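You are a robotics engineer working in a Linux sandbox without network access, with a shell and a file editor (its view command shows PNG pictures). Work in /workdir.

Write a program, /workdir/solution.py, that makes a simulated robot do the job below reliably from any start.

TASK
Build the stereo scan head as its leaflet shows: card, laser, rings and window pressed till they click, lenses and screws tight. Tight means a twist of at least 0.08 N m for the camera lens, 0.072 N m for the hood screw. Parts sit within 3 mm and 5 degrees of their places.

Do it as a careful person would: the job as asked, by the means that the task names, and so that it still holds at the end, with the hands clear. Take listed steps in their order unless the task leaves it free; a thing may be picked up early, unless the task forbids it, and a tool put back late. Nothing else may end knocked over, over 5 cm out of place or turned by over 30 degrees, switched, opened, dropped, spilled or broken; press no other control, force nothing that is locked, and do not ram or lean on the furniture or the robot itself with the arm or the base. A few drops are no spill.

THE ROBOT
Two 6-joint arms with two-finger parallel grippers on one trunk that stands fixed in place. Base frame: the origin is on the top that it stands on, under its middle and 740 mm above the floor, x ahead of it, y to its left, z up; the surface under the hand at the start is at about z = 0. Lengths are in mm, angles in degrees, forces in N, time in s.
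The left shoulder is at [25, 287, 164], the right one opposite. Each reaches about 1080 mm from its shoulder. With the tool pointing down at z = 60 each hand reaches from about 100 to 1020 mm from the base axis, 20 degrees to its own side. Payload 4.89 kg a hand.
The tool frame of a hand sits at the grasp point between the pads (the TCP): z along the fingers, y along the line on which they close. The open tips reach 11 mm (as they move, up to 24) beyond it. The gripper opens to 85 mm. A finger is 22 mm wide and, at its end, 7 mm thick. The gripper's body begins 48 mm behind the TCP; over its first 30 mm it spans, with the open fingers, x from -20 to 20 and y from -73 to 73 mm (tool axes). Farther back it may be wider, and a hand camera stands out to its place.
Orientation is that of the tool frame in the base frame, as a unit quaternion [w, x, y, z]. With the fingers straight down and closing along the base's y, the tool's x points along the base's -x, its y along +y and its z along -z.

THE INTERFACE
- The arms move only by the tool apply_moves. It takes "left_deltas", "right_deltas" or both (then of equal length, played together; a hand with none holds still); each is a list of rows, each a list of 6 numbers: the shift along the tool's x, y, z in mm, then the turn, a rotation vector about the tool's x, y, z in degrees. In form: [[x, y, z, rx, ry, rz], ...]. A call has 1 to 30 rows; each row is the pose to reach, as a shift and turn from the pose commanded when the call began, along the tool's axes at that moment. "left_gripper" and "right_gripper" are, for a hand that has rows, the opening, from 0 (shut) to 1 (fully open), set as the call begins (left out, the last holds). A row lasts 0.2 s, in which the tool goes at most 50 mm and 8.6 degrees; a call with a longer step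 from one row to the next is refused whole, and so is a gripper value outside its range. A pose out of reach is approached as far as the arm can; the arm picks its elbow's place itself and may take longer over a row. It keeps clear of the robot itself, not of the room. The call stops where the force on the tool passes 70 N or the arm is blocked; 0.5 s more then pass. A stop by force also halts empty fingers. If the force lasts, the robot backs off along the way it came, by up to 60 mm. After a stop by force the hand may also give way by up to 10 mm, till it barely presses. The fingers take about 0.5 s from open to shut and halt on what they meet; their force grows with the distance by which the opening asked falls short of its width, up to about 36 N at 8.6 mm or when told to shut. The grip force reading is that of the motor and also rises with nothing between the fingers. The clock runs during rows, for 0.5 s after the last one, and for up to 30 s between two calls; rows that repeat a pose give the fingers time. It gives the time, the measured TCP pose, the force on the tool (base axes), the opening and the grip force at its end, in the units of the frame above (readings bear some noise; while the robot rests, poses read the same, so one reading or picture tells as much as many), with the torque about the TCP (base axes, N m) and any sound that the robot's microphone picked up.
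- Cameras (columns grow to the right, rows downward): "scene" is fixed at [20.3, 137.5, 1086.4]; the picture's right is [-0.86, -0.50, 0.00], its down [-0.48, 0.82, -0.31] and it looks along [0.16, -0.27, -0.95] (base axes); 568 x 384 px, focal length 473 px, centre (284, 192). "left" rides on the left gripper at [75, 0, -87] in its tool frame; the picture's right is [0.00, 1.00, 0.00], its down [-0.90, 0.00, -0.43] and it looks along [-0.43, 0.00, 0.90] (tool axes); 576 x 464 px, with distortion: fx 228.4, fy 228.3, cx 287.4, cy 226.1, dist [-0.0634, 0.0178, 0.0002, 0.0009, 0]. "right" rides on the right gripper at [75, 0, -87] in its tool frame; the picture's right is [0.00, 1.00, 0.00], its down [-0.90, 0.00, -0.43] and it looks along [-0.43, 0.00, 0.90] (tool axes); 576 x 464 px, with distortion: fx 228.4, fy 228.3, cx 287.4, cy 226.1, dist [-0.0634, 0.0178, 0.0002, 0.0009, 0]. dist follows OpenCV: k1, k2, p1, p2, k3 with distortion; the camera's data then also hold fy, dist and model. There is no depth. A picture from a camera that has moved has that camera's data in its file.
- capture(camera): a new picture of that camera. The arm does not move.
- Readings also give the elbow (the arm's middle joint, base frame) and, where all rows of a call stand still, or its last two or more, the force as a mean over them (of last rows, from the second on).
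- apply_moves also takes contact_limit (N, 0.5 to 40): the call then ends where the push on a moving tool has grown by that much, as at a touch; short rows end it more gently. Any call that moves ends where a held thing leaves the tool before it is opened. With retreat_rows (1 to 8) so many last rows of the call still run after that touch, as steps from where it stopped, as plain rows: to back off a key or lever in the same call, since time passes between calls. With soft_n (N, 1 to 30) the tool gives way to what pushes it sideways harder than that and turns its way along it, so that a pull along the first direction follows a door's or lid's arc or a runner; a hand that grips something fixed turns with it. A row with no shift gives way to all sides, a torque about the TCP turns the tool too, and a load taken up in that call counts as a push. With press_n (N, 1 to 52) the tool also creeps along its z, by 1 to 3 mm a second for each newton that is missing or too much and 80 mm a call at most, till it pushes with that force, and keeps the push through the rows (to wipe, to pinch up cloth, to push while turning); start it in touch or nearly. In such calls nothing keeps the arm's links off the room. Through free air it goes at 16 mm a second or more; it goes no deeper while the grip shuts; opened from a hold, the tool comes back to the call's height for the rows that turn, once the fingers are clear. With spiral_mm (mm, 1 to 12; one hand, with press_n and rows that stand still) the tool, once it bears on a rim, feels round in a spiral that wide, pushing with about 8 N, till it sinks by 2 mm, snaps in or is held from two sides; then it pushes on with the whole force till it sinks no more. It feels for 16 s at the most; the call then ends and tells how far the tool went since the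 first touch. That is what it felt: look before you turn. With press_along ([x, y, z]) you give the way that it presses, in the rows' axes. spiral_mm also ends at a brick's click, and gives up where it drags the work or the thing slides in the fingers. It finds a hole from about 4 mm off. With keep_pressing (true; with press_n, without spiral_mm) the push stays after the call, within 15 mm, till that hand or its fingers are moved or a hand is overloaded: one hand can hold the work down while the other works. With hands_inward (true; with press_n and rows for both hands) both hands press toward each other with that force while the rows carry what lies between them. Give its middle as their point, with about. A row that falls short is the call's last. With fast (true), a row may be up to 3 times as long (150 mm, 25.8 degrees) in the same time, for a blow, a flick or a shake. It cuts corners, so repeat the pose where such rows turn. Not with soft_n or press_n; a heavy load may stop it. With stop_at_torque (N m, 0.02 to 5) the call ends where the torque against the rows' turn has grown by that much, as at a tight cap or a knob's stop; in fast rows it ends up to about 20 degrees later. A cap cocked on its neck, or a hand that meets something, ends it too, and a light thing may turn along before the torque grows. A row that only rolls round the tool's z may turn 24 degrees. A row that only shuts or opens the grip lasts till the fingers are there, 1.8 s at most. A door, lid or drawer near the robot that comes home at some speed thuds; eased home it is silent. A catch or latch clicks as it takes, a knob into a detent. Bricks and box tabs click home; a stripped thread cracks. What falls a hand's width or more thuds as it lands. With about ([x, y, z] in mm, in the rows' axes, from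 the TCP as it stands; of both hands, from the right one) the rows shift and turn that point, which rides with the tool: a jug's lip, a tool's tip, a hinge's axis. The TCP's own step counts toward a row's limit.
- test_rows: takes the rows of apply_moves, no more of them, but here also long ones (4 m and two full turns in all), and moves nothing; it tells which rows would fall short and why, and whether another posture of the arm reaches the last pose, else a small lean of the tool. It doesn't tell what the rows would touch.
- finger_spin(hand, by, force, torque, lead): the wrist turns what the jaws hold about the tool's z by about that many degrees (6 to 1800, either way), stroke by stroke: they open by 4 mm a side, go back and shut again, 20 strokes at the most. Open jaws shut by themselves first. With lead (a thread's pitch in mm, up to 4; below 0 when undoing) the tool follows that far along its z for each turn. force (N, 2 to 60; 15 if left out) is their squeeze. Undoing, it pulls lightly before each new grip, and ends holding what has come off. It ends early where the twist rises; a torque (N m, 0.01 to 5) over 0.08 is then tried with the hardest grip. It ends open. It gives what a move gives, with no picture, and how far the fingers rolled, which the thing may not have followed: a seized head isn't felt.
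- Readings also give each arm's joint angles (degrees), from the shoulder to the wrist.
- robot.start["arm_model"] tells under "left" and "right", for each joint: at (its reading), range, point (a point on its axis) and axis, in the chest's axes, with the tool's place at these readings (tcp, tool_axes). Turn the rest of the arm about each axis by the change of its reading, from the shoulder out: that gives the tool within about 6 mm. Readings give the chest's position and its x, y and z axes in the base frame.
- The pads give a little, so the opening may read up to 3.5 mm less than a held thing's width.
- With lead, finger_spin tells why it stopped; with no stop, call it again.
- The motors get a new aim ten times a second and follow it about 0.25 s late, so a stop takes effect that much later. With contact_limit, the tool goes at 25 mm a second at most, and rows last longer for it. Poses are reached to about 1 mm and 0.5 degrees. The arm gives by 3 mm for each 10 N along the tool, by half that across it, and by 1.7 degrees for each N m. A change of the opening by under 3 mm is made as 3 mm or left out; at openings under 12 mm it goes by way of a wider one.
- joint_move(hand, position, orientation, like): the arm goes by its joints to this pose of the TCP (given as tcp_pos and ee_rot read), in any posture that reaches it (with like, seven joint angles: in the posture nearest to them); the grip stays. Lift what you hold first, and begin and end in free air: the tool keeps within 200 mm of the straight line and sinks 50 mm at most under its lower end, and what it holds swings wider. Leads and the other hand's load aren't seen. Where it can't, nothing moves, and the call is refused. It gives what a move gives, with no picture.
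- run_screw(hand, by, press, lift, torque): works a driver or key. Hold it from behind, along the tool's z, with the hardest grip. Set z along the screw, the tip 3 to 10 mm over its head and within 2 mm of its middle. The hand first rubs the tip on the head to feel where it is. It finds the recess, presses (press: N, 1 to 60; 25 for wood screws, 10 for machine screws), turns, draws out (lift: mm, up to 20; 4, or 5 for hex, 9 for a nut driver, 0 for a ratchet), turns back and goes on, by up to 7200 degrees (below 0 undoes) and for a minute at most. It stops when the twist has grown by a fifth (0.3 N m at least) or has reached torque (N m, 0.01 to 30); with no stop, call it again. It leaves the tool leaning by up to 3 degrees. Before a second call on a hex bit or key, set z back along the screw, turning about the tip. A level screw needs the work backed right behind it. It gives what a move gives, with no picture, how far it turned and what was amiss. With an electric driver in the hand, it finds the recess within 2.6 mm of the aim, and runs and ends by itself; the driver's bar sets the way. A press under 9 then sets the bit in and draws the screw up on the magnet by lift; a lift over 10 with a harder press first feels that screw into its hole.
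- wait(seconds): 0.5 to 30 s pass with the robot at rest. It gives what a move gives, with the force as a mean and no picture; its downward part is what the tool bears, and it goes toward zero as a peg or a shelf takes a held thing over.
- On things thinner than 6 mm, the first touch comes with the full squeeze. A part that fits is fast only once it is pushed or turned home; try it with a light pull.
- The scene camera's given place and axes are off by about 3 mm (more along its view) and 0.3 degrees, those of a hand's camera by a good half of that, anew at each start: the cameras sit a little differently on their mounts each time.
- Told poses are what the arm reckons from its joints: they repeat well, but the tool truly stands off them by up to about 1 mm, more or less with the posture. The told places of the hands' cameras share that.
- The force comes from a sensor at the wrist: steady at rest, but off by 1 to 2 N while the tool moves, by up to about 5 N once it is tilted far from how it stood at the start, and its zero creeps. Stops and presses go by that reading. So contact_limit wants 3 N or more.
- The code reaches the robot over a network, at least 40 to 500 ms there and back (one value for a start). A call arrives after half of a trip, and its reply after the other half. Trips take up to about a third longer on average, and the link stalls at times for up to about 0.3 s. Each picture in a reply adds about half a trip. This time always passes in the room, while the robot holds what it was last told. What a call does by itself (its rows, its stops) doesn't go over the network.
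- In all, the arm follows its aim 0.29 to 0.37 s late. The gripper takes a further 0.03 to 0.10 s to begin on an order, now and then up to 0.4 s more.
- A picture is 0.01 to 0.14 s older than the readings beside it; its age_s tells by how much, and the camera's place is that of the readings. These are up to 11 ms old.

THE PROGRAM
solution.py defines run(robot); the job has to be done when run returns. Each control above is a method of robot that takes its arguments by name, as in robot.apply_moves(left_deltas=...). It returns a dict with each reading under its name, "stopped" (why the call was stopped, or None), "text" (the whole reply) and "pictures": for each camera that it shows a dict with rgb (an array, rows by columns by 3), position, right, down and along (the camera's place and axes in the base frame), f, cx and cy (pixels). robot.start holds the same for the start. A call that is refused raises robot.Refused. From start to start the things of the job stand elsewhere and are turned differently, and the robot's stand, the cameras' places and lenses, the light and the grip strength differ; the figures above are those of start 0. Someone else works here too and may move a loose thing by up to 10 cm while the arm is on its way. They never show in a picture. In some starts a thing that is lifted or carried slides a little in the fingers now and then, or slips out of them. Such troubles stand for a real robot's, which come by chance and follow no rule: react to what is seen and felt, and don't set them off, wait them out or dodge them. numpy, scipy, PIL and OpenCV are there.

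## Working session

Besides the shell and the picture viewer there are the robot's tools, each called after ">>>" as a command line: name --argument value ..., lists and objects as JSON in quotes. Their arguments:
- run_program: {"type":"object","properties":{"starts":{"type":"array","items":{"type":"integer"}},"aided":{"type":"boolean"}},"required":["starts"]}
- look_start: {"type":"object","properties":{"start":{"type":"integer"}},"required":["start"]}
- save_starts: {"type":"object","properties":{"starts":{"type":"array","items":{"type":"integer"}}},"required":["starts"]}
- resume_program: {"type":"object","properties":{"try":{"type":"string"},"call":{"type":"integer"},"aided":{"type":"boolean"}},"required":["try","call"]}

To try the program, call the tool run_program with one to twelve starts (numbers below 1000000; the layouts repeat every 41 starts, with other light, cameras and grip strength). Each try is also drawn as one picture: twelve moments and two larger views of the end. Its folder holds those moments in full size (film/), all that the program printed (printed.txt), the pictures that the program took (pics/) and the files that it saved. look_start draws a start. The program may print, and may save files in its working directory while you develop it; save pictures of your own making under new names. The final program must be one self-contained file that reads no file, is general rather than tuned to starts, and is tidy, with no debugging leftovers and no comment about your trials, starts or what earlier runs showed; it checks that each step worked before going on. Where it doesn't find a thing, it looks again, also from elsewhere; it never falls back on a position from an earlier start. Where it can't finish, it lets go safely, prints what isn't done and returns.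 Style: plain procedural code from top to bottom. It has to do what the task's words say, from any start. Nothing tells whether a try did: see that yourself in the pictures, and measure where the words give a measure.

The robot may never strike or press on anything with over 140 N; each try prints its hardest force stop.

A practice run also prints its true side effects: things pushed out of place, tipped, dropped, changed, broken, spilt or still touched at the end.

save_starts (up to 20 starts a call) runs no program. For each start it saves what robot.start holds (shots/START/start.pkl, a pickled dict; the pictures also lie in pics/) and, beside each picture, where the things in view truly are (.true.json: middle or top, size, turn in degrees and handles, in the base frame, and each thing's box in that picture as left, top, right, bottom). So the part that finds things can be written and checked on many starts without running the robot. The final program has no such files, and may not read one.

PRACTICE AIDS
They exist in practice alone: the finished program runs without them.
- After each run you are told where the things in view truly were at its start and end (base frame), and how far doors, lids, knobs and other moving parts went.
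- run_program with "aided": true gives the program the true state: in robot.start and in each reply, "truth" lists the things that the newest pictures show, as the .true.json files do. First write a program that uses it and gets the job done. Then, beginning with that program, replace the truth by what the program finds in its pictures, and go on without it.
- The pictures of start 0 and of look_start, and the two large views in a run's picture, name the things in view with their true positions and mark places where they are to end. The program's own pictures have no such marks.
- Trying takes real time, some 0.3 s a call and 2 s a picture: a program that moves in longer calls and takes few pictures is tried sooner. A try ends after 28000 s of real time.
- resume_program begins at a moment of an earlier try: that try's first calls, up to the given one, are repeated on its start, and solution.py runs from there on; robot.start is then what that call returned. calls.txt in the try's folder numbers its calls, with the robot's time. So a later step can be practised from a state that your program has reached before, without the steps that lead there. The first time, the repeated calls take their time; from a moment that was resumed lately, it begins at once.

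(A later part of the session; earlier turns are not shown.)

View /workdir/v/screws048b.png

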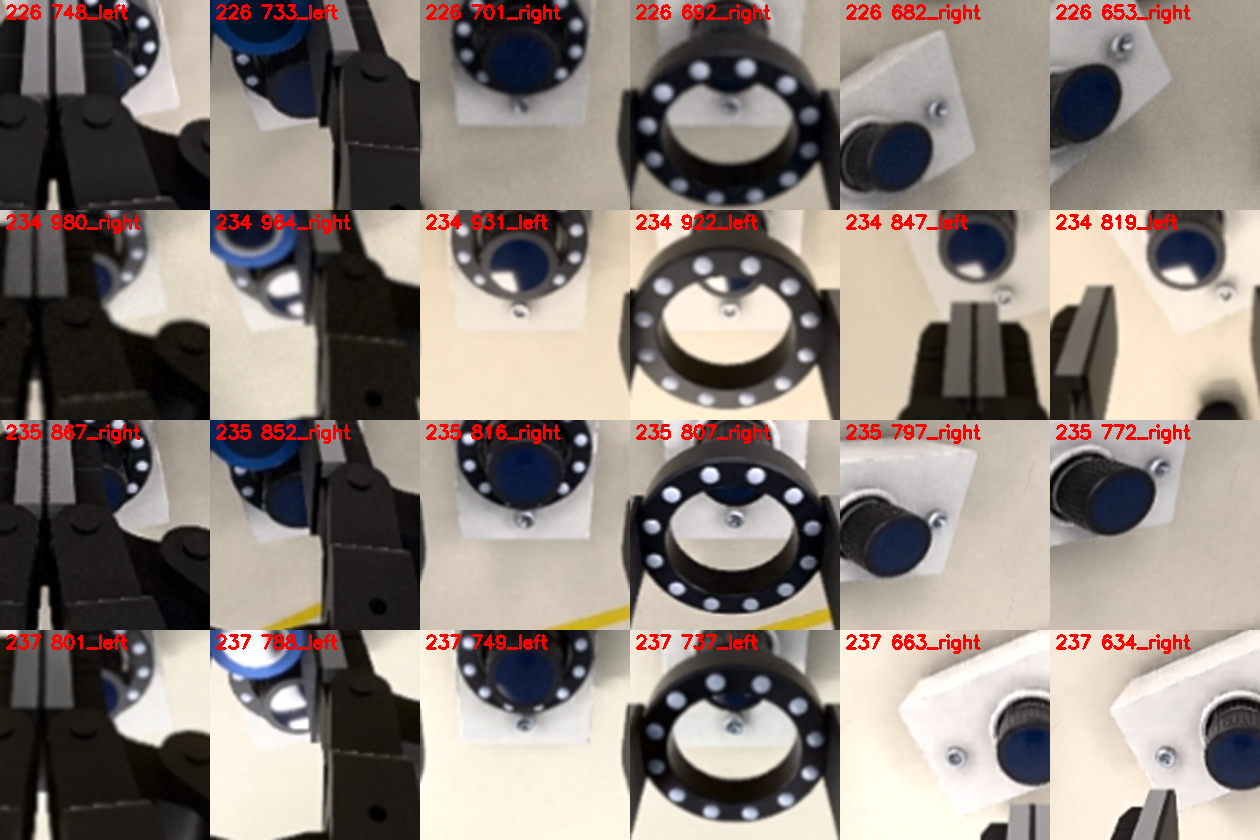

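```bash
cd /workdir; cat > /tmp/meas.py <<'E'
import numpy as np
# head (x,y,yaw), then true end places: L lens, R ring, S screw, W window, M module, H hood, Z laser
D={225:((300,-73,-96),"M307,-6,24 H300,-73,31 L307,-6,58 L293,-141,58 S310,30,40 R293,-141,55 S290,-177,40 R307,-5,55 W294,-93,57"),
226:((267,-88,84),"M260,-156,24 H267,-89,31 L274,-21,58 L260,-156,58 S256,-192,40 R260,-156,55 R274,-21,55 W273,-69,57"),
227:((256,-87,-101),"M269,-20,24 H255,-87,31 Z248,-106,27 L242,-154,58 L269,-20,58 S235,-189,40 R269,-20,55 R242,-154,55 W248,-106,57"),
228:((381,-435,135),"H381,-436,31 L332,-388,58 L429,-483,58 R429,-483,55 S307,-362,40 R333,-388,55 W370,-419,57"),
229:((282,-92,-100),"M294,-25,24 H282,-93,31 L271,-160,58 L294,-25,58 R294,-26,55 S300,10,40 R271,-160,55 W275,-112,57"),
231:((266,-35,-109),"M287,30,24 L244,-99,58 L287,30,58 S299,64,40 R288,30,55 R244,-99,55 W256,-52,57"),
232:((307,-128,-99),"M296,-195,24 H307,-128,31 Z300,-147,27 L296,-195,58 L317,-61,58 S323,-25,40 R318,-61,55 S290,-231,40 R296,-195,55 W300,-147,57"),
233:((314,-107,-94),"M318,-40,24 H314,-107,31 L309,-175,58 L318,-40,58 S321,-4,40 R319,-39,55 S306,-211,40 R309,-175,55 W308,-127,57"),
234:((294,-86,-100),"M282,-153,24 H294,-85,31 Z286,-105,27 L306,-19,58 L282,-153,58 R306,-18,55 S312,17,40 R282,-152,55 W286,-104,57"),
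235:((167,-96,68),"M192,-33,24 H167,-96,31 Z178,-79,27 L141,-159,58 L192,-33,58 R192,-33,55 S128,-193,40 R141,-159,55 W178,-79,57"),
236:((319,-34,-97),"M327,33,24 H319,-35,31 L310,-102,58 L327,33,58 S306,-137,40 R328,33,55 S332,69,40 R311,-102,55 W313,-54,57"),
237:((186,-42,-98),"M196,26,24 H186,-42,31 L196,26,58 L177,-109,58 S201,61,40 R177,-109,55 R196,25,55 W180,-61,57")}
P={'M':(68,0),'L':(68,0),'R':(68,0),'S':(104,0),'H':(0,0),'W':(20,-4),'Z':(20,-4)}
for s,((x,y,a),t) in D.items():
    c,n=np.cos(np.radians(a)),np.sin(np.radians(a)); e=[]
    for w in t.split():
        p=np.array(w[1:].split(','),float)[:2]-(x,y); l=np.array([c*p[0]+n*p[1],-n*p[0]+c*p[1]])
        if w[0] in 'MLRS': l[0]=abs(l[0])
        e.append(np.linalg.norm(l-P[w[0]]))
    print(s,round(max(e),1),end=' | ')
E
python3 /tmp/meas.py; echo; cmp solution.py runs/048_start225/solution.py && echo identical; grep -l 'could not be read\|not done' runs/048_*/printed.txt; cat runs/048_*/printed.txt | grep 'trying again' | sed -E 's/(left|right) //' | sort | uniq -c; grep -l slipped runs/048_*/printed.txt
```

```text
225 1.0 | 226 1.0 | 227 1.2 | 228 1.4 | 229 1.3 | 231 1.3 | 232 0.8 | 233 1.1 | 234 1.2 | 235 0.6 | 236 1.0 | 237 0.9 | 
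identical
      4 the fingers have slid off the screw; trying again
      1 the hand finds no free way; trying again
      1 the hand missed the lens; trying again
      1 the hand missed the module; trying again
      3 the hand missed the screw; trying again
      3 the module slipped out of the hand; trying again
      1 the screw does not go in; trying again
      1 the screw does not keep still; trying again
      3 the screw slipped out of the hand; trying again
      2 the sink slipped out of the hand; trying again
      3 there is no room to take the screw; trying again
runs/048_start231/printed.txt
runs/048_start234/printed.txt
runs/048_start235/printed.txt
```

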